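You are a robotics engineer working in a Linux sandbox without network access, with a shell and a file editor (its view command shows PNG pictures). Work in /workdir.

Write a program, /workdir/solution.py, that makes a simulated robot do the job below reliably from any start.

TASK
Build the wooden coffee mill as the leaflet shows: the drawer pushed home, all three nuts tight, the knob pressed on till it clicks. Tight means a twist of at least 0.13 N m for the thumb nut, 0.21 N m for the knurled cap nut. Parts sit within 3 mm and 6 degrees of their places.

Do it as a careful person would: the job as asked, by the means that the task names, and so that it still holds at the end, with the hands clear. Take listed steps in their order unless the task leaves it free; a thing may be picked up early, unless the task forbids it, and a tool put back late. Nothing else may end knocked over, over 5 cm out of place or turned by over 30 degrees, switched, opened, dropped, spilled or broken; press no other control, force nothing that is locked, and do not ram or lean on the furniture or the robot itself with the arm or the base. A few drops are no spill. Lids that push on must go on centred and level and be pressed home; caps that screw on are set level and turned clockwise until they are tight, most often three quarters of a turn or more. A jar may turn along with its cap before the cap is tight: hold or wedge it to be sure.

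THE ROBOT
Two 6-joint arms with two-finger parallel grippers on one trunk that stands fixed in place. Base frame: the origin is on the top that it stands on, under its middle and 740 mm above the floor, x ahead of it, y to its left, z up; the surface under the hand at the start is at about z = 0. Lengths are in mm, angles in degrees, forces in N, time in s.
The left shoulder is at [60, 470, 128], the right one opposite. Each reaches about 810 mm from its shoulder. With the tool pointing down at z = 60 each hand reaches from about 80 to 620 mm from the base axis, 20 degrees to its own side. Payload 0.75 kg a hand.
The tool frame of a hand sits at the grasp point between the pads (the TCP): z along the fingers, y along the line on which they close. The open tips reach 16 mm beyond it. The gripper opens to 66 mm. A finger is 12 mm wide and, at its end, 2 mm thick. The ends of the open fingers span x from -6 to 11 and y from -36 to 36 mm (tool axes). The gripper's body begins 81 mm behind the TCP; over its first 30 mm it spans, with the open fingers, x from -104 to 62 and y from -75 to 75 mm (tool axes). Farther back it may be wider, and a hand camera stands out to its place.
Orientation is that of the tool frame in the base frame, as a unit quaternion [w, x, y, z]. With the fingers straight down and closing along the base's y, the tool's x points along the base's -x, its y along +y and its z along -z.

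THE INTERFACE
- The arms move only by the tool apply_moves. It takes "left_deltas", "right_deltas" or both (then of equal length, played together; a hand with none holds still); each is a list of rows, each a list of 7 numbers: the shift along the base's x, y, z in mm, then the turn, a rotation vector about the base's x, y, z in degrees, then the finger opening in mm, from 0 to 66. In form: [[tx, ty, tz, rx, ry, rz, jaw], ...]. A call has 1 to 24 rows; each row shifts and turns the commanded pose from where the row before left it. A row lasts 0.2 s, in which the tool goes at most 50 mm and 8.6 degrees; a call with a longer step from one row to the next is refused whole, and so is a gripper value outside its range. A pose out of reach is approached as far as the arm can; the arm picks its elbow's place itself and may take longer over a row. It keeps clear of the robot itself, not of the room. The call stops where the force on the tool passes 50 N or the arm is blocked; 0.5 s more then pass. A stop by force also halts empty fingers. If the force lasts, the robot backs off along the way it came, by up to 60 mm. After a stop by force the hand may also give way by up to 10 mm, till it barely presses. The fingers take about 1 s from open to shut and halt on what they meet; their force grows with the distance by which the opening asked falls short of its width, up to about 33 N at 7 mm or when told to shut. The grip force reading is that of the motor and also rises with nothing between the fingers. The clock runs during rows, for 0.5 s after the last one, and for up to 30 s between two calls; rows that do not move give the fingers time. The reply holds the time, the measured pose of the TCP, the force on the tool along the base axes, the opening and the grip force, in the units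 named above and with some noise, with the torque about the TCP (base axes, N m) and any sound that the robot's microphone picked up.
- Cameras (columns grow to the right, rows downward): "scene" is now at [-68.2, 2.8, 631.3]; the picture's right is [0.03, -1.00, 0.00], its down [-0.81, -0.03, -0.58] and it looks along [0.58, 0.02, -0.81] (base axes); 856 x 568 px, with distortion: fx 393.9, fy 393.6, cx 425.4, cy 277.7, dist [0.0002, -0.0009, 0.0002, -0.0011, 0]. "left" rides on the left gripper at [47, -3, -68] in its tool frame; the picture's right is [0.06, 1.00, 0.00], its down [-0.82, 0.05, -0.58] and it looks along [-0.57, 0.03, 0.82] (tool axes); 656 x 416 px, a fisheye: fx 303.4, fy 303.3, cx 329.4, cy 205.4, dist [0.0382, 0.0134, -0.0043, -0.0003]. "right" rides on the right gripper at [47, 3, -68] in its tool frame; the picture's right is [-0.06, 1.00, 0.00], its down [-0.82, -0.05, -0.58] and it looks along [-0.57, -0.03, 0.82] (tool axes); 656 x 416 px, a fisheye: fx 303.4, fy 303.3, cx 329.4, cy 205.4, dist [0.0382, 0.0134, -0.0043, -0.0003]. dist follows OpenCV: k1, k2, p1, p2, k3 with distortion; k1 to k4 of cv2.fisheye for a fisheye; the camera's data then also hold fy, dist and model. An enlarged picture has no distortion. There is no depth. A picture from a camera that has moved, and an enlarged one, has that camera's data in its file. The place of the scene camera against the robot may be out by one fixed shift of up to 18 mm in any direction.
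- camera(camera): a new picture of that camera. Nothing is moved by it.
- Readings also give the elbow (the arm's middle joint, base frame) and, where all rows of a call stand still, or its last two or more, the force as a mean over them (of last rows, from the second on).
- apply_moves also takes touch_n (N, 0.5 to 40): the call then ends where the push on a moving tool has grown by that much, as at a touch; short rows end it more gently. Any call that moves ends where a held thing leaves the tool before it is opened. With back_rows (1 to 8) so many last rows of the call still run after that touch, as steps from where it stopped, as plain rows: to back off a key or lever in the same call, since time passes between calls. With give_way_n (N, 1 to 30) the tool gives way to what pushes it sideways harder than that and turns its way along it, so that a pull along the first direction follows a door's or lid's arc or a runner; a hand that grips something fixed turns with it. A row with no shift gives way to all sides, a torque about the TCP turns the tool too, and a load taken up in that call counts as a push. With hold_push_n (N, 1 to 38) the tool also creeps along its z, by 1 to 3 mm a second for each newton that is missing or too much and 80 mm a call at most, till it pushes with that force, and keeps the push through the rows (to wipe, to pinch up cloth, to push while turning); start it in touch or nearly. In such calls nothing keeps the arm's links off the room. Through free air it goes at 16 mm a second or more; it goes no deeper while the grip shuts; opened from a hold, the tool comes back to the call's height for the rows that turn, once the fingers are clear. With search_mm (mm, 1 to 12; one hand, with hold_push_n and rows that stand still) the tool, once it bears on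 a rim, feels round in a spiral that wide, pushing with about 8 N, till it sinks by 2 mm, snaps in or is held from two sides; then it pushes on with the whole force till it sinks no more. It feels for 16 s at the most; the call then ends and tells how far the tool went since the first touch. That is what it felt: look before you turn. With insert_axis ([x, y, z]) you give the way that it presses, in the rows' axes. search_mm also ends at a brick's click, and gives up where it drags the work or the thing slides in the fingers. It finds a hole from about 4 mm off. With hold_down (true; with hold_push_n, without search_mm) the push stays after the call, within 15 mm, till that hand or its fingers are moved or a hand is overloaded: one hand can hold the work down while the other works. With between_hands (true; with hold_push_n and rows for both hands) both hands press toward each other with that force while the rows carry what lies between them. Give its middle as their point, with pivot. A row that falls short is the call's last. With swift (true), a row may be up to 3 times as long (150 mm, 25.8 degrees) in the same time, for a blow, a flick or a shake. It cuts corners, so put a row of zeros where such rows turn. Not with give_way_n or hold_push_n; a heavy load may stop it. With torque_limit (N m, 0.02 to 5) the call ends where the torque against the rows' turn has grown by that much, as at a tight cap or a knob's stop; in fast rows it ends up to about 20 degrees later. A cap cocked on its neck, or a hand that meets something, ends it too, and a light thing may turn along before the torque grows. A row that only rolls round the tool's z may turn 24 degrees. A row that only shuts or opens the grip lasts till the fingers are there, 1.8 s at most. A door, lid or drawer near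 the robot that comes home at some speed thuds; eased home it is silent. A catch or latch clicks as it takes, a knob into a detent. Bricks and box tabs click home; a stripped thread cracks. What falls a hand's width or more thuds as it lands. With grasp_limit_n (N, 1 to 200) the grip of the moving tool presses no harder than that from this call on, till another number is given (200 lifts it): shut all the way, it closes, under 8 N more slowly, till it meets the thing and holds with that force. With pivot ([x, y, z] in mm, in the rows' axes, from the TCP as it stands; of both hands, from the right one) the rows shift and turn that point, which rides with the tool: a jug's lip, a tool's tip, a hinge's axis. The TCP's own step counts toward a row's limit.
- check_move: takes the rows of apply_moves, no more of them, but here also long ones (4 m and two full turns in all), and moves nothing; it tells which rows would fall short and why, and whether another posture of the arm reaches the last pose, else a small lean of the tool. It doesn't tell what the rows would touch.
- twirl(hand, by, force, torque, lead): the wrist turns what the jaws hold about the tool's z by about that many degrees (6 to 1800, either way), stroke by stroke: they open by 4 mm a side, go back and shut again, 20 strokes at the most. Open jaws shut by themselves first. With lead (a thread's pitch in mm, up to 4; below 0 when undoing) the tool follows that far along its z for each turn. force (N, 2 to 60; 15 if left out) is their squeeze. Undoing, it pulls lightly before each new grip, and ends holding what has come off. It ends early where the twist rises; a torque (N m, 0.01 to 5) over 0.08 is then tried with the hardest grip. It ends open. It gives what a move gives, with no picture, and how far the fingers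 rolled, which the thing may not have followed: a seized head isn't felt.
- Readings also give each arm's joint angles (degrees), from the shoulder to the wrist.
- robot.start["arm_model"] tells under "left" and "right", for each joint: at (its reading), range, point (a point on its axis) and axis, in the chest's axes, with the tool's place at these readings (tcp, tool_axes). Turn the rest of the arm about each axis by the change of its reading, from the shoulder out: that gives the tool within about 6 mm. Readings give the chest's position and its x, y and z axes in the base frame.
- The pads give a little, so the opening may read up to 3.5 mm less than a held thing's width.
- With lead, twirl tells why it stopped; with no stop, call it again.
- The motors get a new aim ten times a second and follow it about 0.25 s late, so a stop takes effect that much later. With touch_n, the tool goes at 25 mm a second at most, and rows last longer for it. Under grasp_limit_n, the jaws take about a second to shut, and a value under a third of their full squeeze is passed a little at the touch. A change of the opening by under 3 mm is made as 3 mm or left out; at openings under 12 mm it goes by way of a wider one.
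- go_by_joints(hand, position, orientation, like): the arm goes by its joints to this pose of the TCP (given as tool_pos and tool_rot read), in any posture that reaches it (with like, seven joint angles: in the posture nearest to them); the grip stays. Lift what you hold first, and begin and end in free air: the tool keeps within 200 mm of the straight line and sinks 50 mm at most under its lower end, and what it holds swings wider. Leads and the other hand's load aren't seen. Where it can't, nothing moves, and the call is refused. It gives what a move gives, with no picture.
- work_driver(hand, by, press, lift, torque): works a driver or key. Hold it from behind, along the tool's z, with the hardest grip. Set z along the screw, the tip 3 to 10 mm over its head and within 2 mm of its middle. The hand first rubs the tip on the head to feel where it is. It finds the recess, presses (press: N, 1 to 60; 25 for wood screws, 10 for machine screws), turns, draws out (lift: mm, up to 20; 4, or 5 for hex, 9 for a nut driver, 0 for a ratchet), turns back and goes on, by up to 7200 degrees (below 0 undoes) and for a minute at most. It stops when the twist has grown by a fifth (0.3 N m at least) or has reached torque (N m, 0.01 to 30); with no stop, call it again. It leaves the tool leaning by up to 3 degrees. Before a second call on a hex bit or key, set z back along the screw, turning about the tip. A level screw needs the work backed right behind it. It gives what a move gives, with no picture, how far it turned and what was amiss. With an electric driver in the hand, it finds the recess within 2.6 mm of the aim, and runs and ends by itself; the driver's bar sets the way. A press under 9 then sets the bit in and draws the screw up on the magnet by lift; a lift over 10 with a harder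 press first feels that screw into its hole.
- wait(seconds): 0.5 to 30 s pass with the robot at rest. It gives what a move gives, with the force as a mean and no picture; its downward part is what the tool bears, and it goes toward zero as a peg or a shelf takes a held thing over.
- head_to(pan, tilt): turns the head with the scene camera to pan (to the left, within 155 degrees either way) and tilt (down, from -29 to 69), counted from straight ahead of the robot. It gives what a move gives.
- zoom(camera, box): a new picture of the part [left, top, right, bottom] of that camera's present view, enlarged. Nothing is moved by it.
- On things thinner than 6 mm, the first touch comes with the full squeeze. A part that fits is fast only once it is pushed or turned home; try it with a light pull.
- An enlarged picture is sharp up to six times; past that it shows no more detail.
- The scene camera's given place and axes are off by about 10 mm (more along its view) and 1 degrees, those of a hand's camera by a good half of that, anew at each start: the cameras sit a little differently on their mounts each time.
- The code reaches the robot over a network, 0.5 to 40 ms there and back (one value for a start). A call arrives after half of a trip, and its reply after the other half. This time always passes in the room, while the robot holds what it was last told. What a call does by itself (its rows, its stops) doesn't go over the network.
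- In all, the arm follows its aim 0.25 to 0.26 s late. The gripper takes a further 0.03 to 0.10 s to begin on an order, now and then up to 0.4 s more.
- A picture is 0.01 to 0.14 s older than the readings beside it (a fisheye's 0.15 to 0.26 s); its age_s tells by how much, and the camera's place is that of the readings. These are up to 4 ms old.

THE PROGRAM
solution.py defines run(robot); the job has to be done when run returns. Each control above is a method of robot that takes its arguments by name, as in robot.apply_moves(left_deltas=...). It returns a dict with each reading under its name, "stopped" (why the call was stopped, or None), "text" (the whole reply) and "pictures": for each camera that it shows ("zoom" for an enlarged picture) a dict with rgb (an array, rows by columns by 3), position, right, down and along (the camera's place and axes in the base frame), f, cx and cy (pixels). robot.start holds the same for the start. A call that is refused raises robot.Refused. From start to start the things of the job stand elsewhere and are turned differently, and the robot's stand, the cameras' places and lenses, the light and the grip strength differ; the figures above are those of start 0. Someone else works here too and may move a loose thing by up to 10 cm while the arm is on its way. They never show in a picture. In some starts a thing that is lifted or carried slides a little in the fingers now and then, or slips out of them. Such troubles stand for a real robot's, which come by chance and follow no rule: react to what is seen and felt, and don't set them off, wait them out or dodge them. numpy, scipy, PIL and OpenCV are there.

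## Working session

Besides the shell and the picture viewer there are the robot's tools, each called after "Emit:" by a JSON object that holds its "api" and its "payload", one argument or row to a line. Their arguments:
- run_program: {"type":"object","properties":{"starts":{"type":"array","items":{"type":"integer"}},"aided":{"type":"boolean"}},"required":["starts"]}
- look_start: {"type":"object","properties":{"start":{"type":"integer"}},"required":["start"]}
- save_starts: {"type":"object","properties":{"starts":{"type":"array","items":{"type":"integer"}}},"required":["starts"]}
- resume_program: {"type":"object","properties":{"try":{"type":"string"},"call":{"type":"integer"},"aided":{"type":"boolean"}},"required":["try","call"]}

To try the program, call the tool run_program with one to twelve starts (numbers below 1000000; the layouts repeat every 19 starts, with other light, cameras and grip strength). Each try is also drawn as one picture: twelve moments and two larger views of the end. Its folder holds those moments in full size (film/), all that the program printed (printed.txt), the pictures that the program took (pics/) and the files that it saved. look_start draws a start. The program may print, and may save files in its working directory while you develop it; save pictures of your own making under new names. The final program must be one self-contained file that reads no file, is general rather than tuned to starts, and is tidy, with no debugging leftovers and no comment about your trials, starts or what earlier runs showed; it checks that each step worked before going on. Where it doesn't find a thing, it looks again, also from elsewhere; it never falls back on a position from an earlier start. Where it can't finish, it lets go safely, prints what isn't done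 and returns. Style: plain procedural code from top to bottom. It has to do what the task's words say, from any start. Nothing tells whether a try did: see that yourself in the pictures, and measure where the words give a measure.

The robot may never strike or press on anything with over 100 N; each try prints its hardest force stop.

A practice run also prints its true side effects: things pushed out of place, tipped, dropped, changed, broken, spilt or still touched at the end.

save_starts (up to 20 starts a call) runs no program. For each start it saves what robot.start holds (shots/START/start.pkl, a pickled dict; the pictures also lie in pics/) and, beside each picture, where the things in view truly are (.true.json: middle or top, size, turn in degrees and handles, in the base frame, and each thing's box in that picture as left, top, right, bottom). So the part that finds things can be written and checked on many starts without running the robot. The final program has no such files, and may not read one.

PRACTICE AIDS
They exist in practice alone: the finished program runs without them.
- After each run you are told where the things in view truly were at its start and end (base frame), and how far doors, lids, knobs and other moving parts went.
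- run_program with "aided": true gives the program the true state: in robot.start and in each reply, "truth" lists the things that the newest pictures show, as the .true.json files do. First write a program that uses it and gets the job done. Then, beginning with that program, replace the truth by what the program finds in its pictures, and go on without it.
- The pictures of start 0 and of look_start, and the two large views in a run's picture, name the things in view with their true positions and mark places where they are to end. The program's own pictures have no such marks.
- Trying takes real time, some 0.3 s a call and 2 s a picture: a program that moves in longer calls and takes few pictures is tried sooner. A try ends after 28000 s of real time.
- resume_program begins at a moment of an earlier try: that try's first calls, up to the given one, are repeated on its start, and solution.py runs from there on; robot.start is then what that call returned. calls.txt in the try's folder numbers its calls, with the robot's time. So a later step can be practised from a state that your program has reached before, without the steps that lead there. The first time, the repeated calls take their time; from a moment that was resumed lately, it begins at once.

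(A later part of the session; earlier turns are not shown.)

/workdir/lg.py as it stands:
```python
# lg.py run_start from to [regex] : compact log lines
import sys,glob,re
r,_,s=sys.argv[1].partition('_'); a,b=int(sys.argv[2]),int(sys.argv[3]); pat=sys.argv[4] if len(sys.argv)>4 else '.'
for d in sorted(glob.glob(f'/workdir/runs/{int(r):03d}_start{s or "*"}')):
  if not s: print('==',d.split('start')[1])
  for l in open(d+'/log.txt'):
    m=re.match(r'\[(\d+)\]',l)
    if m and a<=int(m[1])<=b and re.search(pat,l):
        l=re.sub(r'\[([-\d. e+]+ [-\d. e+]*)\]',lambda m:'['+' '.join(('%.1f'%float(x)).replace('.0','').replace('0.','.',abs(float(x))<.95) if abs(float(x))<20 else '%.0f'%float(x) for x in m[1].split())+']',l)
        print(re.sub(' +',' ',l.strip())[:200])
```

```bash
cd /workdir && python3 lg.py 34_5 630 800 | cut -c1-170 | head -150
```

```text
[631] fit crank share 0.45 moved [-0 -0 .1 0 .2 -0] 0.3s
[631] fit mix share 0.48 moved [.1 -.2 -.4 -.1 0 -.1] 0.4s
[631] fit shaft share 0.64 moved [0 .1 -0 .1 -0 -.6] 0.1s
[632] move right 4 cmd [-1.3 .5 -3] got [-.2 -.9 -5] at [193 63 216] F [7 23 7] gap 11.2
[633] move right 2 cmd [-.2 3.9 0] got [-1 1.6 .1] at [192 64 216] F [-.8 -1.4 -4] gap 11.2
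[634] move right 2 cmd [2.6 -.4 -6.7] got [.9 -1.3 4.9] at [193 63 221] F [-3.4 -15.7 -8.3] gap 11.2
[635] move right 2 cmd [-.5 2.2 -7.5] got [.3 1.2 -3.2] at [194 64 218] F [-1.4 -5.8 -1.2] gap 11.2
[636] move right 5 cmd [-1.6 -4.1 2.4] got [.2 -.4 -10.3] at [194 64 208] F [4.4 17.3 3.1] gap 11.2
[637] move right 5 cmd [-.7 -.3 -2.8] got [0 .4 -5.9] at [194 64 202] F [5 22 3.9] gap 11.2
[638] move right 5 cmd [-1.4 0 -6.1] got [-1 -.5 -4.8] at [193 63 197] F [5.3 24 4.2] gap 11.2
[639] move right 4 cmd [3.1 3.2 -15.5] got [-.2 -.1 -2.2] at [193 63 195] F [-3.1 -14 -6.5] gap 11.2
[640] move right 4 cmd [1.1 -1.1 -7.5] got [.4 .2 -3.2] at [193 64 192] F [.2 3.9 4] gap 11.2
[642] fit crank share 0.45 moved [-.1 -.1 .2 -.2 0 -.1] 0.3s
[642] fit mix share 0.49 moved [-.6 .1 -.6 .1 .1 .2] 0.5s
[642] fit shaft share 0.27 moved [-.1 -.2 0 .1 -.1 -.1] 0.1s
[642] rel [.3 0 1 -.5 .2 -.3]
[644] move right 3 cmd [0 0 0] got [-.4 -1 .2] at [193 63 192] F [-1.1 -10.7 -6] gap 21.1
[645] move right 6 cmd [-4.5 -9.2 42] got [-1.6 -6.7 32] at [191 56 224] F [1.4 5.8 -4] gap 21.1
[646] move right 20 cmd [131 -527 -17] got [126 -527 5] at [317 -471 229] F [8.6 .7 4.9] gap 21.1
[647] move left 13 cmd [-147 -326 18.7] got [-145 -318 17.4] at [175 151 251] F [3 -4.1 3.6] gap 66.0
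[649] fit mix share 0.31 moved [-.2 .1 -2.1 .2 -.1 -.7] 0.7s
[649] SEAT crank 0.2 [.5 -.3 -.3 1.1 1.9 2]
[650] move left 17 cmd [141 -30 39] got [142 -33 39] at [317 118 290] F [-12.1 10.8 -8.1] gap 66.0
[652] fit mix share 0.27 moved [-.4 1.5 -2.2 .2 -.2 0] 0.7s
[652] SEAT crank 0.38 [.6 .7 -.7 -1.8 4.1 -.5]
[652] CHECKPOINT crank resume at 650 1056.6
[652] relay cap nut inf 7.879451529164398 ['right'] [360 15 0] 0.0
[654] move left 25 cmd [4.4 356 -63] got [2.6 352 -61] at [320 470 229] F [8.2 -1 3.9] gap 66.0
[655] move right 8 cmd [91 116 -152] got [87 116 -153] at [404 -355 75] F [-9.5 -2.8 -.9] gap 37.2
[656] fit cap nut share 0.31 moved [-.3 -.3 .1 -0 0 -.4] 0.6s
[657] move right 4 cmd [-12.1 .4 -35] got [-6.9 -.7 -30] at [397 -356 45] F [1.2 .5 4.1] gap 37.2
[658] fit cap nut share 0.36 moved [.1 -.1 .2 0 .2 .2] 1.2s
[659] move right 5 cmd [-2.9 3.3 -11.4] got [-2.9 2.8 -10.8] at [394 -353 34] F [1.6 .3 4.1] gap 37.2
[660] move right 5 cmd [-2.7 1.7 -11.2] got [-2 3.7 -11.9] at [392 -350 22] F [-1 .5 3.2] gap 37.2
[661] move right 4 cmd [-.8 -3.3 -2.1] got [-.9 -1.1 -2.6] at [391 -351 19.7] F [1.7 .8 3.7] gap 37.2
[662] move right 3 cmd [-1.1 .6 -.7] got [-.6 -1.5 -1.2] at [390 -352 18.5] F [3.8 .4 3.3] gap 37.2
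[663] move right 3 cmd [0 0 0] got [0 0 -0] at [390 -352 18.5] F [1.9 .1 2.1] gap 21.7 {'grasp_limit_n': 200}
[664] move right 5 cmd [5.5 1.5 38] got [-1.7 .3 27] at [388 -352 46] F [.1 .5 -7.4] gap 21.7
[665] fit cap nut share 0.32 moved [-.3 -.8 -.5 .1 .1 -1] 0.5s
[667] move right 29 cmd [-34 366 -6.7] got [-26 363 -1.2] at [362 10.6 44] F [-.5 -.8 2.9] gap 21.7
[668] move right 5 cmd [-.8 1.1 -12] got [-1.2 1.5 -10.1] at [361 12.1 34] F [2.7 2.2 2.8] gap 21.7
[669] move right 5 cmd [1 -.9 -11.5] got [-.9 -2.5 -14.8] at [360 9.6 19.5] F [-6.7 -8.4 2.6] gap 21.7
[670] move right 3 cmd [3.7 5.8 3.9] got [2.1 3.3 .1] at [362 12.9 19.5] F [-9.9 -12.3 -.1] gap 21.7
[671] move right 3 cmd [-2.1 -3.3 -3.5] got [-1.2 -.9 -.2] at [361 12 19.4] F [-7.5 -10.1 3] gap 21.7
[672] move right 2 cmd [.3 -2 -4.1] got [-0 .1 -0] at [361 12.1 19.4] F [-3.9 -5.6 3.5] gap 21.7
[675] move right 3 cmd [0 0 0] got [0 0 0] at [361 12.1 19.4] F [-4.2 -5.6 -2.4] gap 31.6
[676] move right 7 cmd [6.2 -10.3 53] got [4.3 -9.1 42] at [365 2.9 61] F [.6 1.2 -5.6] gap 31.6
[676] ===== cap nut 0.18170163124495728 left pitch 0.0
[677] move right 18 cmd [-53 -479 143] got [-45 -470 169] at [321 -467 231] F [8.6 .2 3] gap 31.6
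[678] move left 18 cmd [41 -462 -146] got [40 -455 -148] at [360 14.5 81] F [-10.5 15.2 -.9] gap 36.9
[679] fit cap nut share 0.30 moved [.9 .3 0 .1 -.1 -1] 0.5s
[680] move left 4 cmd [.9 4.6 -39] got [.2 1.7 -35] at [360 16.1 46] F [2.5 -2.2 3.4] gap 36.9
[681] fit cap nut share 0.33 moved [-.5 -.1 .4 .2 -.1 .7] 0.5s
[682] move left 5 cmd [-1.7 -1.8 -12] got [.1 -.9 -12.6] at [360 15.2 33] F [1.3 -1.6 4.4] gap 36.9
[683] move left 5 cmd [-.3 .2 -9.8] got [-.7 .9 -11.2] at [360 16.1 22] F [1.8 -2.7 3.7] gap 36.9
[684] move left 3 cmd [1 -1.6 -1.7] got [1 -.6 -3.1] at [361 15.5 18.7] F [2.4 -4.2 2.2] gap 36.9
[685] move left 3 cmd [0 0 0] got [-.1 .1 0] at [361 15.6 18.7] F [-2.6 3 1] gap 22.6 {'grasp_limit_n': 200}
[686] move left 5 cmd [2.1 -3.4 49] got [-.8 -1.5 28] at [360 14.2 46] F [1.9 -2.5 -7.6] gap 22.6
[687] fit cap nut share 0.36 moved [.5 .4 -.1 0 0 -0] 0.7s
[689] move left 29 cmd [-182 36 179] got [-175 29 192] at [184 44 238] F [5.2 -16.2 5.2] gap 22.0
[691] fit cap nut share 0.34 moved [0 .1 -.3 -.1 -0 3.4] 0.2s
[691] fit mix share 0.37 moved [-.2 .3 -0 .2 -.2 .1] 0.6s
[691] fit shaft share 0.05 moved [2.3 1.5 0 -.1 .1 -.1] 0.1s
[692] move left 5 cmd [-.9 .1 -14.1] got [-1.2 1.2 -12.2] at [183 45 226] F [4.6 -15.8 4.2] gap 22.0
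[693] move left 5 cmd [-1.5 -1.2 -5.5] got [-1.1 -2 -5.8] at [182 43 220] F [3.6 -14.9 3.8] gap 22.0
[695] fit cap nut share 0.33 moved [0 0 0 .1 -.1 .5] 0.4s
[695] fit mix share 0.38 moved [0 .4 -0 .2 -.1 -.3] 0.6s
[695] fit shaft share 0.08 moved [.2 .3 0 -0 0 0] 0.1s
[696] move left 4 cmd [1.5 .9 -8.2] got [-.7 2.3 -1.9] at [181 45 218] F [-.9 2.9 -2.9] gap 22.0
[697] move left 4 cmd [2.4 -2.5 -6.4] got [1.6 -1.5 -1.8] at [183 43 217] F [.3 -1.3 4.2] gap 22.0
[698] move left 2 cmd [-1.8 -1.1 -0] got [-1.4 .8 -4.3] at [182 44 212] F [-3.7 12.1 -7.4] gap 22.0
[699] move left 2 cmd [.1 2 10.6] got [1 -1.6 3] at [183 43 215] F [4.2 -14.9 3.5] gap 22.0
[700] move left 2 cmd [-.8 .9 .2] got [-0 0 .1] at [183 43 215] F [3.7 -12.7 1.5] gap 22.0
[701] move left 2 cmd [-.3 1 -.1] got [-.1 1.8 .6] at [182 44 216] F [4.1 -15.9 3.9] gap 22.0
[702] move left 2 cmd [1.4 -4.2 -4.2] got [-.7 -1.9 2.4] at [182 43 218] F [-3.6 11.8 -6] gap 22.0
[703] move left 5 cmd [.2 2.6 -12.5] got [-.1 1.1 -7.4] at [182 44 211] F [.8 -3 6] gap 22.0
[704] move left 5 cmd [.4 .1 -3.9] got [-.1 -1 -.3] at [182 43 211] F [2 -8.3 15.8] gap 22.0
[705] move left 5 cmd [1 .8 -6.7] got [-0 .1 -.5] at [182 43 210] F [-.9 1.7 12.8] gap 21.4
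[708] fit cap nut share 0.31 moved [.2 .8 .5 4 -1 3.5] 0.3s
[708] fit mix share 0.39 moved [.4 .1 -.4 .1 -.1 -0] 0.6s
[708] fit shaft share 0.07 moved [.1 .4 0 -0 0 -0] 0.1s
[708] rel [-.2 -.2 9.1 3.1 -.8 0] held [-.7 -0 18.1] 175.93307671106612
[708] bar 6.183921033874885 [46 41 72 69 85 24] 69.62327624940872 [62 -60 178]
[709] move right 13 cmd [-33 435 -30] got [-34 429 -34] at [287 -38 197] F [-10.4 -9 -1.9] gap 31.6
[710] fit mix share 0.29 moved [-.9 -1.7 -1.5 -.3 .3 .5] 0.9s
[711] move right 3 cmd [0 0 0] got [.4 .5 1.2] at [287 -38 198] F [-10.8 -9 -.3] gap 0.0
[712] move right 5 cmd [-19.6 11.4 -16.2] got [-19.2 11.1 -16.9] at [268 -27 181] F [3.6 2 3.4] gap 0.0
[713] move right 5 cmd [-12.4 13.5 .1] got [-12.5 12.5 .7] at [256 -14.1 182] F [1.2 .1 3.3] gap 0.0
[714] move right 5 cmd [-4.7 2.7 -5.1] got [-5.2 3.2 -3.4] at [250 -10.8 179] F [1.3 -.3 2.8] gap 0.0
[715] move right 3 cmd [-.7 1.7 -1.3] got [-1 1.1 -1.4] at [249 -9.7 177] F [-.2 -.3 2] gap 0.0
[716] roll 316 q [-74 28 60 .5 90 163] at [182 42 211] F [3.1, -9.3, 3.1] T [0.22, 0.07, 0.01] 21.4 32.5
[717] TEXT heard: thud
[717] move left 3 cmd [0 0 0] got [.8 .2 -.1] at [183 42 211] F [-.9 3.9 -2] gap 34.4
[719] fit mix share 0.40 moved [-.1 -.5 -.3 -.2 -0 .2] 0.6s
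[719] fit cap nut share 0.07 moved [1.1 -.5 -.1 -0 -.1 12.4] 0.4s
[720] move right 4 cmd [1.3 -1.1 7.4] got [.1 -.3 -.5] at [250 -10.1 177] F [-3.8 -4.8 -2.3] gap 0.0
[722] move right 9 cmd [47 -37 20] got [47 -35 25] at [297 -45 201] F [-9.1 -6.3 .2] gap 0.0
[722] PRINT Trying again, as the cap nut is not on its thread.
[722] CHECKPOINT failed resume at 722 1166.3
[723] move left 8 cmd [-.5 -1 50] got [-1.2 .3 54] at [182 43 265] F [-2.8 13.8 -7.8] gap 34.4
[724] move right 13 cmd [22 -426 26] got [20 -427 28] at [317 -473 230] F [6.8 -1.1 5] gap 0.0
[726] move left 25 cmd [-61 73 -45] got [-59 73 -45] at [123 115 220] F [.1 -5.2 3.3] gap 34.4
[727] move left 3 cmd [0 0 0] got [0 0 0] at [123 115 220] F [-.2 -.5 .1] gap 65.4
[728] fit mix share 0.31 moved [.5 -.1 -.7 .1 0 .2] 3.2s
[728] fit mix share 0.31 moved [.5 -.2 -.7 .1 0 .2] 3.6s
[729] move left 6 cmd [60 -39 93] got [57 -41 92] at [180 74 312] F [-4.7 12.7 -10.1] gap 65.4
[730] fit mix share 0.34 moved [-.8 1.1 -0.9 -.1 -.2 -.1] 1.4s
[730] crank 0.1856659675010983 66.31846162053716 60.82986717962733
[731] move left 7 cmd [-14.9 49 -52] got [-14.9 47 -53] at [165 121 259] F [1.7 -8.8 4.2] gap 65.4
[733] fit mix share 0.35 moved [.3 -.8 1.9 0 0 .3] 0.7s
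[733] SEAT cap nut 0.03 [.2 -.2 20 .8 .5 11.9]
[734] move left 16 cmd [161 31 64] got [163 34 67] at [328 155 325] F [-11.1 7.2 -7.7] gap 65.4
[736] fit mix share 0.31 moved [0 1 -2.2 .4 -0 -.2] 1.0s
[736] SEAT cap nut 0.01 [.1 .2 4.4 -.5 -0 13.5]
[738] move left 27 cmd [-293 -72 35] got [-296 -78 28] at [32 77 354] F [-2.3 -8.7 4] gap 65.4
[740] fit mix share 0.32 moved [.5 -.3 -1.3 -.3 .2 -.4] 0.7s
[740] SEAT cap nut 0.05 [.6 .2 -1 -.6 .7 8.3]
[741] move left 10 cmd [133 51 43] got [138 52 45] at [169 130 399] F [.5 -.7 -5.9] gap 65.4
[743] fit mix share 0.32 moved [-1.2 -1.4 -2 -.2 -.2 -.6] 0.7s
[743] SEAT cap nut 0.07 [1.1 -.4 -2.4 .9 1.2 -2.9]
[744] move left 13 cmd [154 340 -176] got [149 344 -172] at [319 473 227] F [4.9 1.2 3.1] gap 65.4
[747] fit cap nut share 0.13 moved [16.1 .7 0 -0 -0 -6.7] 0.5s
[747] fit cap nut share 0.18 moved [16.2 -.9 .3 0 -0 -13.2] 0.6s
[747] fit cap nut share 0.20 moved [20 -.2 -.7 .1 0 9.4] 0.5s
[747] FIT_AT scene cap nut [405 -305] 0.09 [421 -304 0] 0
[748] fit cap nut share 0.04 moved [-13.8 9 0 0 -0 18.7] 0.4s
[748] fit cap nut share 0.06 moved [-24 9.9 .1 -0 -0 163] 0.6s
[748] fit cap nut share 0.05 moved [-11.6 8.7 .1 0 -0 16.6] 0.4s
[748] FIT_AT scene cap nut [430 52] 0.04 [416 62 12.2] 90
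[749] fit cap nut share 0.01 moved [-13.7 -14.7 0 -0 -0 9.8] 0.6s
[749] fit cap nut share 0.01 moved [-19.6 -3.5 -0 0 0 -139] 1.3s
[749] fit cap nut share 0.01 moved [-19.1 -13.8 -0 -0 -0 9.3] 1.1s
[749] FIT_AT scene cap nut [338 -58] 0.01 [324 -72 0] 0
[750] fit cap nut share 0.04 moved [5.8 11.7 0 -0 -0 21] 0.4s
[750] fit cap nut share 0.06 moved [5.7 9.7 -0 -0 0 171] 0.6s
[750] fit cap nut share 0.04 moved [18.5 8.4 .1 0 -0 16.1] 0.3s
[750] FIT_AT scene cap nut [400 52] 0.04 [415 62 12.1] 90
[751] fit cap nut share 0.02 moved [7.4 7.3 0 0 -0 1.2] 0.4s
[751] fit cap nut share 0.03 moved [-8.2 9.8 -0 0 -0 98] 0.6s
[751] fit cap nut share 0.03 moved [1.7 9.5 -0 0 -0 22] 0.4s
[751] FIT_AT scene cap nut [172 -68] 0.02 [180 -60 0] 0
[752] move right 7 cmd [60 145 -106] got [63 145 -103] at [380 -328 126] F [1.4 -.3 5.2] gap 0.0
[753] move right 3 cmd [0 0 0] got [.5 1 .2] at [380 -327 126] F [4.6 1.5 2.6] gap 66.0
[755] fit cap nut share 0.09 moved [7.5 -.1 1.8 0 -0 34] 0.5s
[755] fit cap nut share 0.09 moved [2.6 -1.4 -.5 0 .1 -3.8] 0.6s
[755] fit cap nut share 0.09 moved [3.3 -1.2 -.3 -.1 0 -1.9] 0.4s
[755] FIT_AT right cap nut [421 -304] 0.08 [429 -304 1.8] 0
[756] move right 17 cmd [22 152 25] got [19.7 149 19.2] at [400 -178 145] F [-10.4 -11.1 -2.7] gap 66.0
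[758] fit cap nut share 0.09 moved [7.3 -2.7 -.4 0 -0 -.2] 1.1s
[758] fit cap nut share 0.13 moved [-8.8 9.2 1.4 0 -0 121] 0.7s
```

```bash
cd /workdir && cat lv.py; python3 lv.py 34_5 690 694 707 718 755 758
```

```text
# lv.py run n1 n2 ... : draws logged views with their fits
exec(open('dev.py').read())
run=sys.argv[1]; ns=[int(a) for a in sys.argv[2:] if a.isdigit()]; raw='raw' in sys.argv
L=logof(run); ims=[]
for v in L['views']:
    if v['n'] in ns:
        V=logview(v); items=[] if raw else [(SHAPES.get(k,SHAPES['case']),T) for k,T,s,T0 in v['fits']]
        im=draw(V,items,k=max(1,900/V['rgb'].shape[1])); cv2.putText(im,str(v['n']),(5,25),0,.8,(255,255,0),2); ims.append(im)
c=1 if len(ims)==1 else 2 if len(ims)<=6 else 3
tile(ims,cols=c,w=1000 if c==1 else 800 if c==2 else 600)
```

View /workdir/m.png

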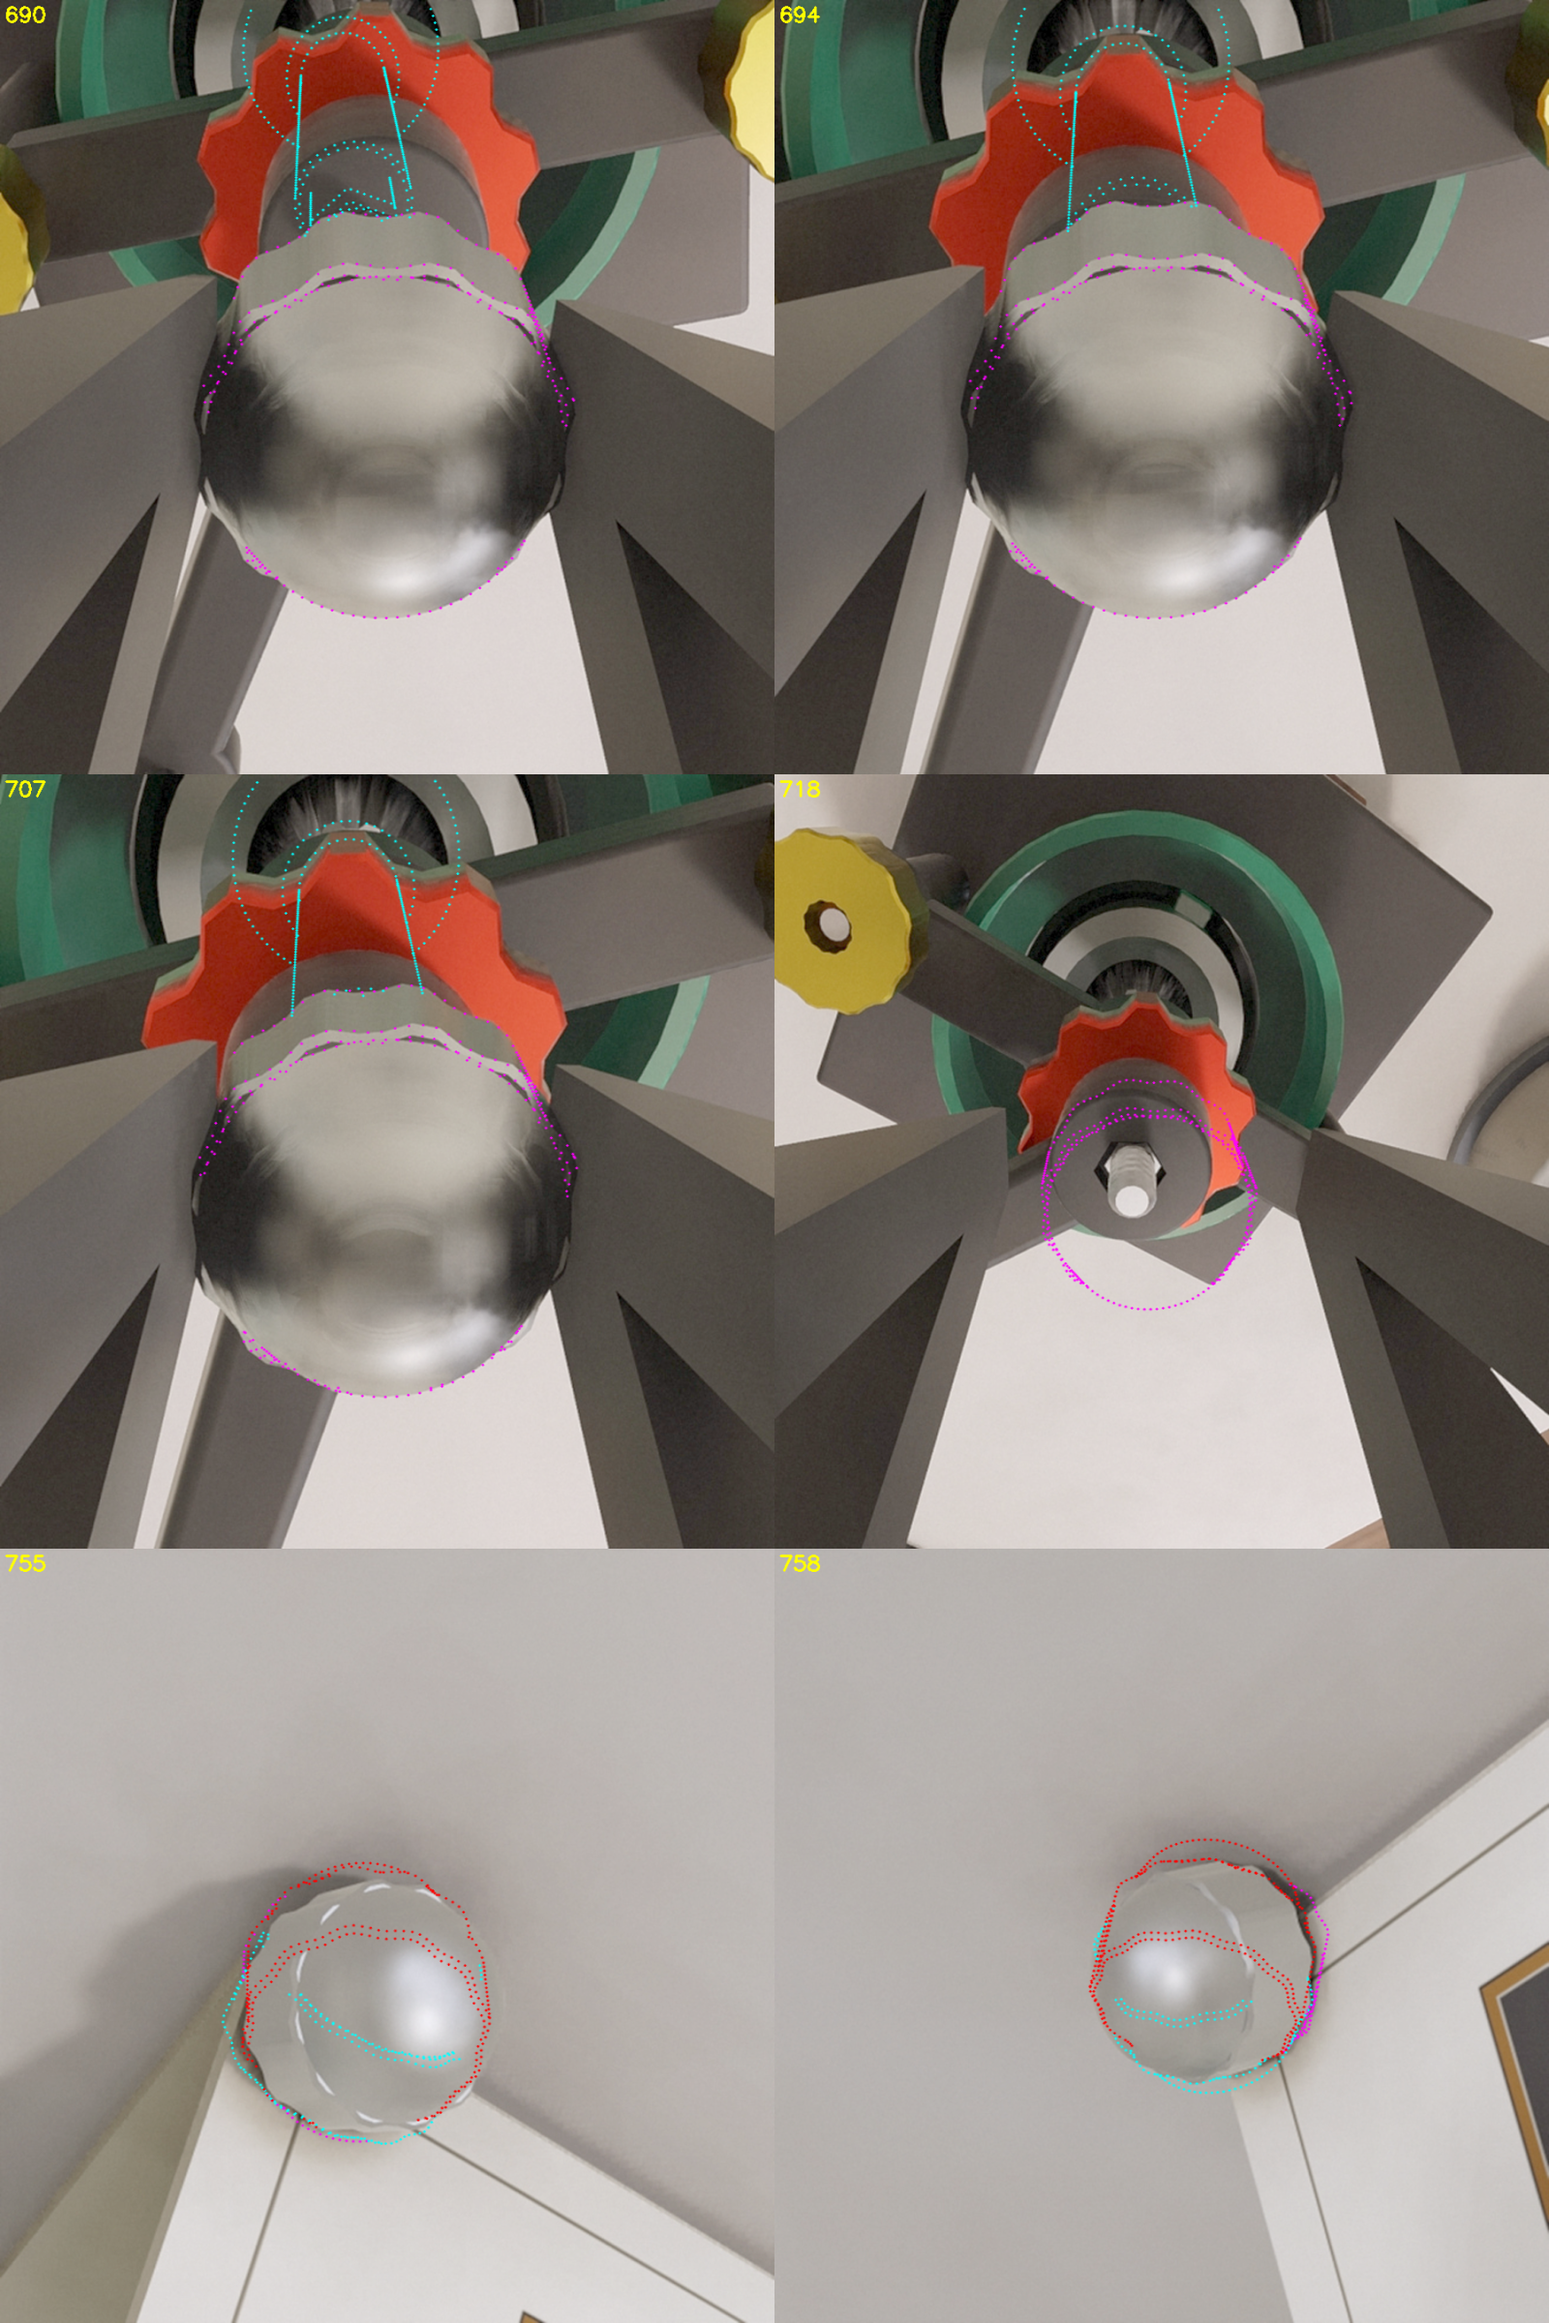

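```bash
cd /workdir && for r in 31 32 33 34; do for d in runs/0${r}_start*; do echo "== $d"; grep -E "=====.*nut|rel .*held|\] nut \[" $d/log.txt | awk '/=====/{n=0; printf "%s %s%s ", $1,$3,$5; next} /rel/{sub(/^\[[0-9]+\] /,""); gsub(/ +/," "); printf "%s | ", substr($0,1,90); n=0; next} {n++; if(n<=3){gsub(/[\[\]]/," "); printf "%s ", $5; if(n==3) print ""}}'; done; done 2>/dev/null | cut -c1-260
```

```text
== runs/031_start0
[370] thumb1 rel [-0.08 0.7 6.26 -0.59 -0.14 -0. ] held [-3.48 0.06 16.97] 178.56209605892246 | 5.29 4.6 3.39 
[487] thumb2 rel [-0.21 -0.24 6.52 0.04 -0.22 -0. ] held [-1.12 0.09 18.03] 179.14977227283612 | 5.56 4.72 3.69 
[674] cap0.04927120164484238 rel [-0.68 0.62 5.63 -0.04 0.21 0. ] held [-0.3 0.05 18.09] 179.37785703370415 | 4.79 3.97 3.1 
== runs/031_start14
== runs/031_start2
[547] thumb1 rel [-0.14 0.54 6.29 -0.15 0.01 -0. ] held [-1.89 0.17 16.74] 179.80894573900065 | 5.32 4.1 3.51 
[648] thumb2 rel [-0.19 0.73 5.38 -0.54 -0.17 -0. ] held [-0.64 0.21 15.83] 179.27029534099015 | 4.9 3.69 2.67 
[870] cap0.0002612776890560603 rel [0.72 0.41 5.86 0.26 0.42 0.01] held [ 2.55 0.17 19.06] 179.24901170247898 | 5.41 4.27 3.39 
== runs/031_start4
[418] thumb1 rel [-0.11 -0.13 5.88 0.31 0.2 -0. ] held [-1.32 0.25 18.2 ] 178.54509939206758 | 5.57 4.57 3.55 
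== runs/032_start1
== runs/032_start11
== runs/032_start12
== runs/032_start13
== runs/032_start14
== runs/032_start3
[406] thumb1 rel [ 0.18 0.65 5.95 -0.24 0.17 -0. ] held [-0.68 0.07 17.3 ] 179.4211387321773 | 5.37 4.5 3.63 
[541] thumb2 rel [-0.32 0.39 6.96 -0.41 -0.38 -0. ] held [-1.44 0.05 15.73] 179.37258637610927 | 6.09 4.15 3.25 
[894] cap0.0003702897643816532 rel [-0.38 -0.67 5.98 -0.27 -0.21 -0. ] held [ 0.13 0.18 17.96] 179.1914055102582 | 4.88 3.62 2.89 
== runs/032_start4
== runs/032_start5
== runs/032_start6
== runs/032_start7
[421] thumb1 rel [ 0.2 0.09 6.59 0.22 0.68 -0. ] held [-1.47 0.12 16.76] 178.52960899394796 | 5.11 3.76 3.41 
[545] thumb2 rel [ 0.89 0.09 5.89 -0.02 0.26 -0. ] held [-1.33 0.11 17.39] 179.23527648432332 | 5.15 4.6 3.51 
[756] cap1.0073102962756548 rel [ 0.09 0.45 6.85 0.23 -0.62 0.01] held [-0.21 0.27 16.37] 178.2616376932415 | 6.65 5.57 4.76 
== runs/032_start8
== runs/032_start9
== runs/033_start14
== runs/034_start1
[419] thumb1 rel [ 0.42 0.42 5.97 0.21 0.49 -0. ] held [ 0.87 0.2 18.58] 179.08941490987394 | 5.42 4.4 3.49 
[548] thumb2 rel [ 0.15 0.36 6.54 -0.28 0.09 0. ] held [-0.33 0.15 17.41] 178.70764884080603 | 5.39 4.44 3.19 
[764] cap0.03109705835630664 rel [-0.81 0.03 5.08 0.18 -0.44 -0. ] held [-2.63 -0.18 19.34] 179.4114734252797 | 4.63 3.65 2.65 
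== runs/034_start10
[321] thumb1 rel [ 0.48 0.88 6.63 -0.99 0.53 0.01] held [ 1.18 0.19 18.7 ] 178.72915934098103 | 5.21 4.39 3.52 
[424] thumb2 rel [-0.25 -0.23 6.32 0.06 -0.38 0. ] held [ 0.85 0.06 18.17] 179.03388998942225 | 5.33 4.42 3.44 
[630] cap0.4838161776540404 rel [-0.66 0.54 7.39 -0. -0.25 -0. ] held [-10.31 0.37 20.08] 141.97849801486356 | [751] cap0.0009682467827104686 rel [ 1.06 -0.41 6.25 -0.21 -0.09 0. ] held [-0.83 0.12 17.52] 179.287383841894 | 4.48 3.55 2.71 
== runs/034_start11
[425] thumb1 rel [-1.25 -0.81 6.85 0.88 -0.84 0. ] held [-3.27 0.09 16.74] 178.64450378551606 | 6.04 4.9 4.06 
[537] thumb2 rel [-0.3 -0.38 6.61 0.42 0.03 -0. ] held [-0.56 0.12 18.71] 178.83892982853268 | 4.97 3.97 3.14 
[777] cap0.0007162994062439879 rel [-0.36 -0.06 5.76 0.16 -0.38 0. ] held [-0.3 -0.02 18.29] 179.63787766329202 | 5.67 5.07 4.27 
== runs/034_start14
[352] thumb1 rel [ 0. 0.78 7.04 -0.26 0.12 0. ] held [-0.39 0.2 18.59] 179.5588217212771 | 5.47 4.53 4.52 
[457] thumb2 rel [ 0.71 0.45 6.42 -0.51 0.24 -0. ] held [ 0.63 0.15 18.02] 179.50060429349116 | 5.89 5.14 4.16 
[715] cap0.28598099323487186 rel [-0.33 -0.14 6.36 0.03 0.39 -0. ] held [-0.73 0.32 18.88] 179.06841166759608 | 4.5 3.41 3.05 
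== runs/034_start15
[422] thumb1 rel [ 0.14 0.57 5.27 0.45 -0.29 -0. ] held [ 0.39 0.1 18.32] 179.8993669047568 | 5.24 4.69 4.57 
[549] thumb2 [578] thumb2 rel [-0.16 0.75 6.56 -0.59 -0.25 0. ] held [-0.88 0.15 17.22] 179.02333236724874 | 5.6 4.51 3.81 
[826] cap0.0003357157084486879 rel [-0.6 0.41 5.31 -0.25 -0.08 0. ] held [-0.63 -0. 17.36] 179.5714444315614 | 4.81 3.96 3.06 
== runs/034_start16
[906] thumb1 rel [-0.33 -0.24 6.72 0.11 -0.36 -0. ] held [-0.36 0.13 18.27] 179.53346690981138 | 5.12 4.39 3.41 
[1010] thumb2 rel [-0.3 0.17 5.75 0.26 -0.19 0. ] held [-0.08 0.12 17.74] 178.5577062290785 | 4.54 3.37 2.88 
[1237] cap0.783727139347739 rel [ 0.97 -0.15 5.54 -0.97 0.24 0. ] held [-0.32 0.09 18.42] 178.85422186607224 | 4.36 3.44 2.45 
== runs/034_start17
[369] thumb1 rel [ 0. 0.09 6.57 -0.44 -0.12 0. ] held [-1.12 0.02 18.25] 179.07160682397415 | 5.32 3.94 3.53 
[474] thumb2 rel [-1.11 -0.92 6.5 0.68 -0.16 -0.01] held [ 0.99 0.14 17.62] 178.90814344027368 | 5.61 4.44 3.83 
[692] cap0.00023356688318343157 rel [-0.08 0.74 5.39 -0.42 -0.44 -0. ] held [-0.85 0.11 17.4 ] 179.03028367307888 | 5.33 4.42 3.59 
== runs/034_start18
[453] thumb1 rel [ 0.2 1. 6.01 -0.31 0.23 -0. ] held [-4.37 0.1 10.03] 178.95543864315576 | 5.06 4.29 3.38 
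[567] thumb2 rel [ 0.09 -0.32 6.1 -0.39 0.24 -0. ] held [ 0.42 0.23 18.7 ] 178.92567925147932 | 5.87 4.96 4.03 
[829] cap0.0003309805081513002 rel [ 0.44 -0.1 6.06 0.17 0.97 -0. ] held [-0.7 0.24 18.13] 178.3096133218588 | 5.32 4.55 3.52 
== runs/034_start4
[315] thumb1 rel [ 0.32 0.38 6.41 0.34 0.78 -0. ] held [-1.86 0.35 16.06] 178.3611742347305 | 5.39 4.38 3.54 
[439] thumb2 rel [ 0.39 0.55 6.41 -0.44 0.28 0. ] held [ 1.07 0.1 18.65] 178.57483257950838 | 5.62 4.85 3.72 
[650] cap0.20400696284380446 rel [-0.25 0.03 5.58 -0.05 -0.63 -0. ] held [-0.98 0.18 18.94] 179.3332540347262 | 4.38 3.5 2.69 
== runs/034_start5
[317] thumb1 rel [ 0.2 -0.13 6.66 0.25 0.13 -0. ] held [-1.88 -0.03 17.47] 179.25793937617263 | 5.62 4.86 3.81 
[425] thumb2 rel [ 0.17 -0.07 5.46 0.16 0.47 -0. ] held [-1.11 0.22 19.62] 178.61114973114167 | 4.87 3.94 2.93 
[676] cap0.18170163124495728 rel [-0.18 -0.24 9.13 3.12 -0.77 0.01] held [-0.67 -0.02 18.12] 175.93307671106612 | == runs/034_start6
[406] thumb1 rel [ 0.26 -0.28 6.79 -0.03 1.15 0. ] held [-0.52 0.31 18.2 ] 178.3460319848154 | 5.6 4.52 3.77 
[531] thumb2 rel [-0.17 -0.41 5.89 0.17 0.07 -0. ] held [-0.51 0.29 18.12] 178.93154326454828 | 5.41 4.41 3.92 
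[806] cap0.0004928568246778368 rel [-0.37 0.68 5.3 -0.32 0.45 -0. ] held [-1.22 0.34 17.77] 179.01091904209164 | 4.18 3.24 2.32 
== runs/034_start9
[429] thumb1 rel [-0.01 0.16 6.1 -0.44 -0.41 -0. ] held [-0.06 0.36 17.93] 178.49406314511887 | 5.3 4.43 3.7 
[533] thumb2 rel [ 0.2 -0.19 5.5 0.3 0.07 -0. ] held [-1.67 0.19 18.35] 178.6989621434619 | 4.78 3.71 2.83 
[757] cap0.187160856618901 rel [ 1.35 -0.02 6.21 0.37 0.01 0. ] held [-0.08 0.16 19.85] 179.74808417666534 | 5.16 4.37 3.39 
```

```bash
cd /workdir && python3 lg.py 34_10 630 700 | cut -c1-150 | head -90
```

```text
[630] fit mix share 0.36 moved [1.3 .3 .1 -.3 -.2 -.6] 0.4s
[630] SEAT crank 0.52 [-.2 .5 -.5 .7 3.3 -.5]
[630] CHECKPOINT crank resume at 628 1014.7
[630] ===== cap nut 0.4838161776540404 right pitch 0.0
[631] move right 24 cmd [372 -223 -182] got [370 -228 -175] at [511 -293 80] F [.9 1.6 4] gap 37.6
[632] fit cap nut share 0.33 moved [1.6 -.2 -2 -.2 .2 -.5] 0.7s
[633] move right 4 cmd [2.3 -.4 -35] got [1.8 .7 -37] at [513 -292 43] F [-3.7 -1.8 1.6] gap 37.6
[634] fit cap nut share 0.38 moved [-.3 -.1 -1.3 -.1 .2 .4] 0.5s
[635] move right 5 cmd [.1 -.8 -12] got [.8 -.8 -10.9] at [514 -293 32] F [1.9 1.5 3.8] gap 37.6
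[636] move right 5 cmd [-1.4 1.6 -11.6] got [-.5 .4 -10.9] at [514 -293 21] F [2.1 1.2 4.9] gap 37.6
[637] move right 4 cmd [-.6 0 -4] got [-.9 -.3 -3.9] at [513 -293 17.5] F [1.9 -.1 4] gap 37.6
[638] move right 3 cmd [1.5 .6 -.8] got [1.1 .5 -2.5] at [514 -293 15] F [.4 -.1 3.5] gap 37.6
[639] move right 3 cmd [0 0 0] got [0 -.2 -.3] at [514 -293 14.7] F [-5.3 -1.6 2.7] gap 22.8 {'grasp_limit_n': 200}
[640] move right 5 cmd [4 1.9 45] got [-.2 -0 27] at [514 -293 42] F [.8 -.3 -7.1] gap 22.8
[641] fit cap nut share 0.14 moved [1.8 -.1 -1.5 -.9 -2.4 -.2] 0.3s
[642] fit cap nut share 0.20 moved [-.3 .4 -9.8 .8 4.5 -.2] 1.3s
[644] move right 46 cmd [-350 255 186] got [-344 260 200] at [169 -33 242] F [-1.7 -9.4 -5.6] gap 22.8
[646] fit cap nut share 0.16 moved [.1 -.1 -.4 .6 -.8 -0] 0.3s
[647] fit cap nut share 0.19 moved [5.3 7.6 -6.5 6.6 -6.2 .7] 0.9s
[647] fit mix share 0.40 moved [-1.3 1.4 -2.2 .2 .2 .4] 0.7s
[647] fit shaft share 0.00 moved [0 0 0 0 0 0] 0.0s
[648] move right 6 cmd [.6 -8.1 -14.5] got [-1 -4.1 -15.7] at [168 -37 226] F [1.5 11.8 1.5] gap 22.8
[649] move right 4 cmd [-1 -0 -3.8] got [-1.1 .6 -2.7] at [167 -37 224] F [.6 9.9 1.8] gap 22.8
[651] fit cap nut share 0.20 moved [-.2 .2 1 1.7 .9 -1.5] 0.3s
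[652] fit cap nut share 0.20 moved [8.8 14.3 -3.8 33 -20 -2.1] 1.0s
[652] fit mix share 0.36 moved [1 .9 -1 .1 -0 -.2] 0.7s
[652] fit shaft share 0.00 moved [0 0 0 0 0 0] 0.0s
[653] move right 5 cmd [1.4 5.2 -5.4] got [.5 1.2 -2.7] at [168 -35 221] F [-1.4 -8.5 -5.5] gap 22.8
[654] move right 4 cmd [-.4 -2.5 -8.8] got [.9 -.5 -3.2] at [169 -36 218] F [.3 1.9 3.7] gap 22.8
[655] move right 5 cmd [-.3 .2 -6] got [-.5 -.3 -5.1] at [168 -36 213] F [-.9 .9 4] gap 22.8
[656] move right 5 cmd [1.3 .1 -5] got [.1 .6 -.7] at [168 -35 212] F [-1.7 -2.4 12.1] gap 22.8
[657] move right 5 cmd [-.5 -.2 -4.7] got [-.1 .3 -0] at [168 -35 212] F [-2.1 -5.9 15.3] gap 22.8
[660] fit cap nut share 0.21 moved [-.1 -.1 .3 -.7 .5 -.8] 0.3s
[660] fit mix share 0.38 moved [-1.2 .3 .7 .2 .2 .3] 1.0s
[660] fit shaft share 0.00 moved [0 0 0 0 0 0] 0.0s
[660] rel [-.7 .5 7.4 -0 -.2 -0] held [-10.3 .4 20] 141.97849801486356
[662] move right 3 cmd [0 0 0] got [0 0 0] at [168 -36 212] F [1.2 .3 .5] gap 33.1
[662] off [-2.8 -3.4 9.5 33 -19.4 .8]
[663] move right 9 cmd [.6 5.8 -6.7] got [3.5 4 -8.2] at [171 -32 203] F [-3.7 -13 -5.6] gap 33.1
[664] off [.9 .9 1.8 .2 -.1 .1]
[664] bar 8.842323322672948 [-47 42 64 -62 93 -75] 62.33700476818795 [75 -43 179]
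[665] move left 15 cmd [-32 -430 -17.2] got [-39 -433 -27] at [281 37 201] F [-9.8 8.5 -1.2] gap 44.8
[666] fit mix share 0.25 moved [-2.3 -.3 -.6 -.5 .1 -1.1] 0.8s
[667] move left 3 cmd [0 0 0] got [0 0 0] at [281 37 201] F [-9.1 7.9 -.6] gap 0.0
[668] move left 5 cmd [-21 -9.9 -7.3] got [-18.2 -10.1 -16.7] at [263 27 184] F [10.1 -9.6 -2.1] gap 0.0
[669] move left 5 cmd [-15.6 -9.4 1.6] got [-15.7 -10 2.1] at [247 17.4 186] F [11.2 -10 -.9] gap 0.0
[670] move left 5 cmd [-1.6 -3.7 -21] got [-3.9 -3.1 -7.4] at [243 14.3 179] F [-1.8 1.9 2.2] gap 0.0
[670] off [.9 .9 1.8 .2 -.1 0]
[671] move right 3 cmd [0 0 0] got [-.8 .4 -.3] at [171 -31 204] F [-1 -3.1 0] gap 4.9 {'grasp_limit_n': 15}
[672] move left 4 cmd [1.2 1.4 7.6] got [.4 .3 -.7] at [244 14.7 178] F [-3.1 3 -2] gap 0.0
[674] move left 9 cmd [49 30 23] got [48 28 28] at [292 43 206] F [-10.3 8.2 -1.5] gap 0.0
[674] PRINT Trying again, as the fingers did not shut on the cap nut.
[674] CHECKPOINT failed resume at 674 1086.0
[675] move right 3 cmd [0 0 0] got [.1 .3 0] at [171 -31 204] F [1.1 8.1 3.1] gap 14.8
[676] move right 8 cmd [.5 .2 49] got [.2 -1.8 53] at [171 -32 257] F [-3.9 -13.1 -7.9] gap 14.8
[677] move left 15 cmd [19 421 13.2] got [28 428 23] at [320 471 229] F [6.1 .3 4.5] gap 0.0
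[678] move right 24 cmd [-23 -67 -35] got [-21 -65 -37] at [150 -98 220] F [3.1 9.4 3.5] gap 14.8
[679] move right 3 cmd [0 0 0] got [-.5 .2 -.5] at [149 -97 220] F [2 9.1 3.2] gap 66.1
[680] fit mix share 0.34 moved [2.5 -1.1 -.1 0 .2 -.4] 4.0s
[680] fit mix share 0.34 moved [2.5 -1.1 -.1 0 .2 -.4] 4.5s
[681] move right 6 cmd [17.2 50 84] got [15.5 51 86] at [165 -47 306] F [-3.4 -14.2 -10.9] gap 66.1
[682] fit mix share 0.42 moved [.2 -.5 -.8 .2 .1 .1] 0.7s
[682] crank 0.2519879964723115 117.9755214090144 56.06426430245724
[683] move right 7 cmd [-10.4 -46 -42] got [-10.3 -45 -42] at [155 -91 263] F [4.6 9.5 4.4] gap 66.1
[685] fit mix share 0.38 moved [0 .4 1.3 -.1 -.1 -0] 0.5s
[685] SEAT cap nut 0.05 [.1 .2 1.6 1.2 -.1 -2.7]
[686] move right 16 cmd [145 -42 69] got [146 -45 66] at [300 -136 330] F [-10.7 -7 -8.9] gap 66.1
[688] fit mix share 0.32 moved [-1.1 1.8 -2.2 .1 .1 -.2] 0.6s
[688] SEAT cap nut 0.05 [.2 -.3 2.1 1.4 1 -1.6]
[690] move right 27 cmd [-257 64 30] got [-260 71 30] at [40 -65 359] F [.9 -.6 -5.7] gap 66.1
[692] fit mix share 0.32 moved [-.4 -2.9 -1.3 -.2 .2 .4] 1.3s
[692] SEAT cap nut 0.01 [-0 0 10.1 -.3 -.2 9.4]
[693] move right 20 cmd [130 34 -76] got [133 28 -72] at [173 -37 288] F [-4.5 -15.1 -9.4] gap 66.1
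[695] fit mix share 0.37 moved [1.6 2.1 -.6 0 -.2 .2] 0.7s
[695] SEAT cap nut 0.08 [-.1 -.5 0 .2 -.3 1.6]
[696] move right 18 cmd [149 -427 -60] got [148 -433 -57] at [321 -470 230] F [7.4 -1.1 3.4] gap 66.1
[699] fit cap nut share 0.16 moved [.9 1.7 .3 -0 -.1 26] 0.5s
[699] fit cap nut share 0.16 moved [-.3 -.9 .3 0 .1 -29] 0.6s
[699] fit cap nut share 0.19 moved [2.4 3.2 -.5 -0 -0 29] 0.4s
[699] FIT_AT scene cap nut [182 230] 0.16 [183 232 .3] 0
[700] fit cap nut share 0.03 moved [-11.4 11.5 -0 -0 0 10.6] 0.8s
[700] fit cap nut share 0.03 moved [-8.2 8.3 .1 0 0 -18.1] 0.6s
[700] fit cap nut share 0.03 moved [-16.1 10.7 0 0 -0 22] 0.4s
[700] FIT_AT scene cap nut [440 60] 0.02 [429 71 -0] 0
```

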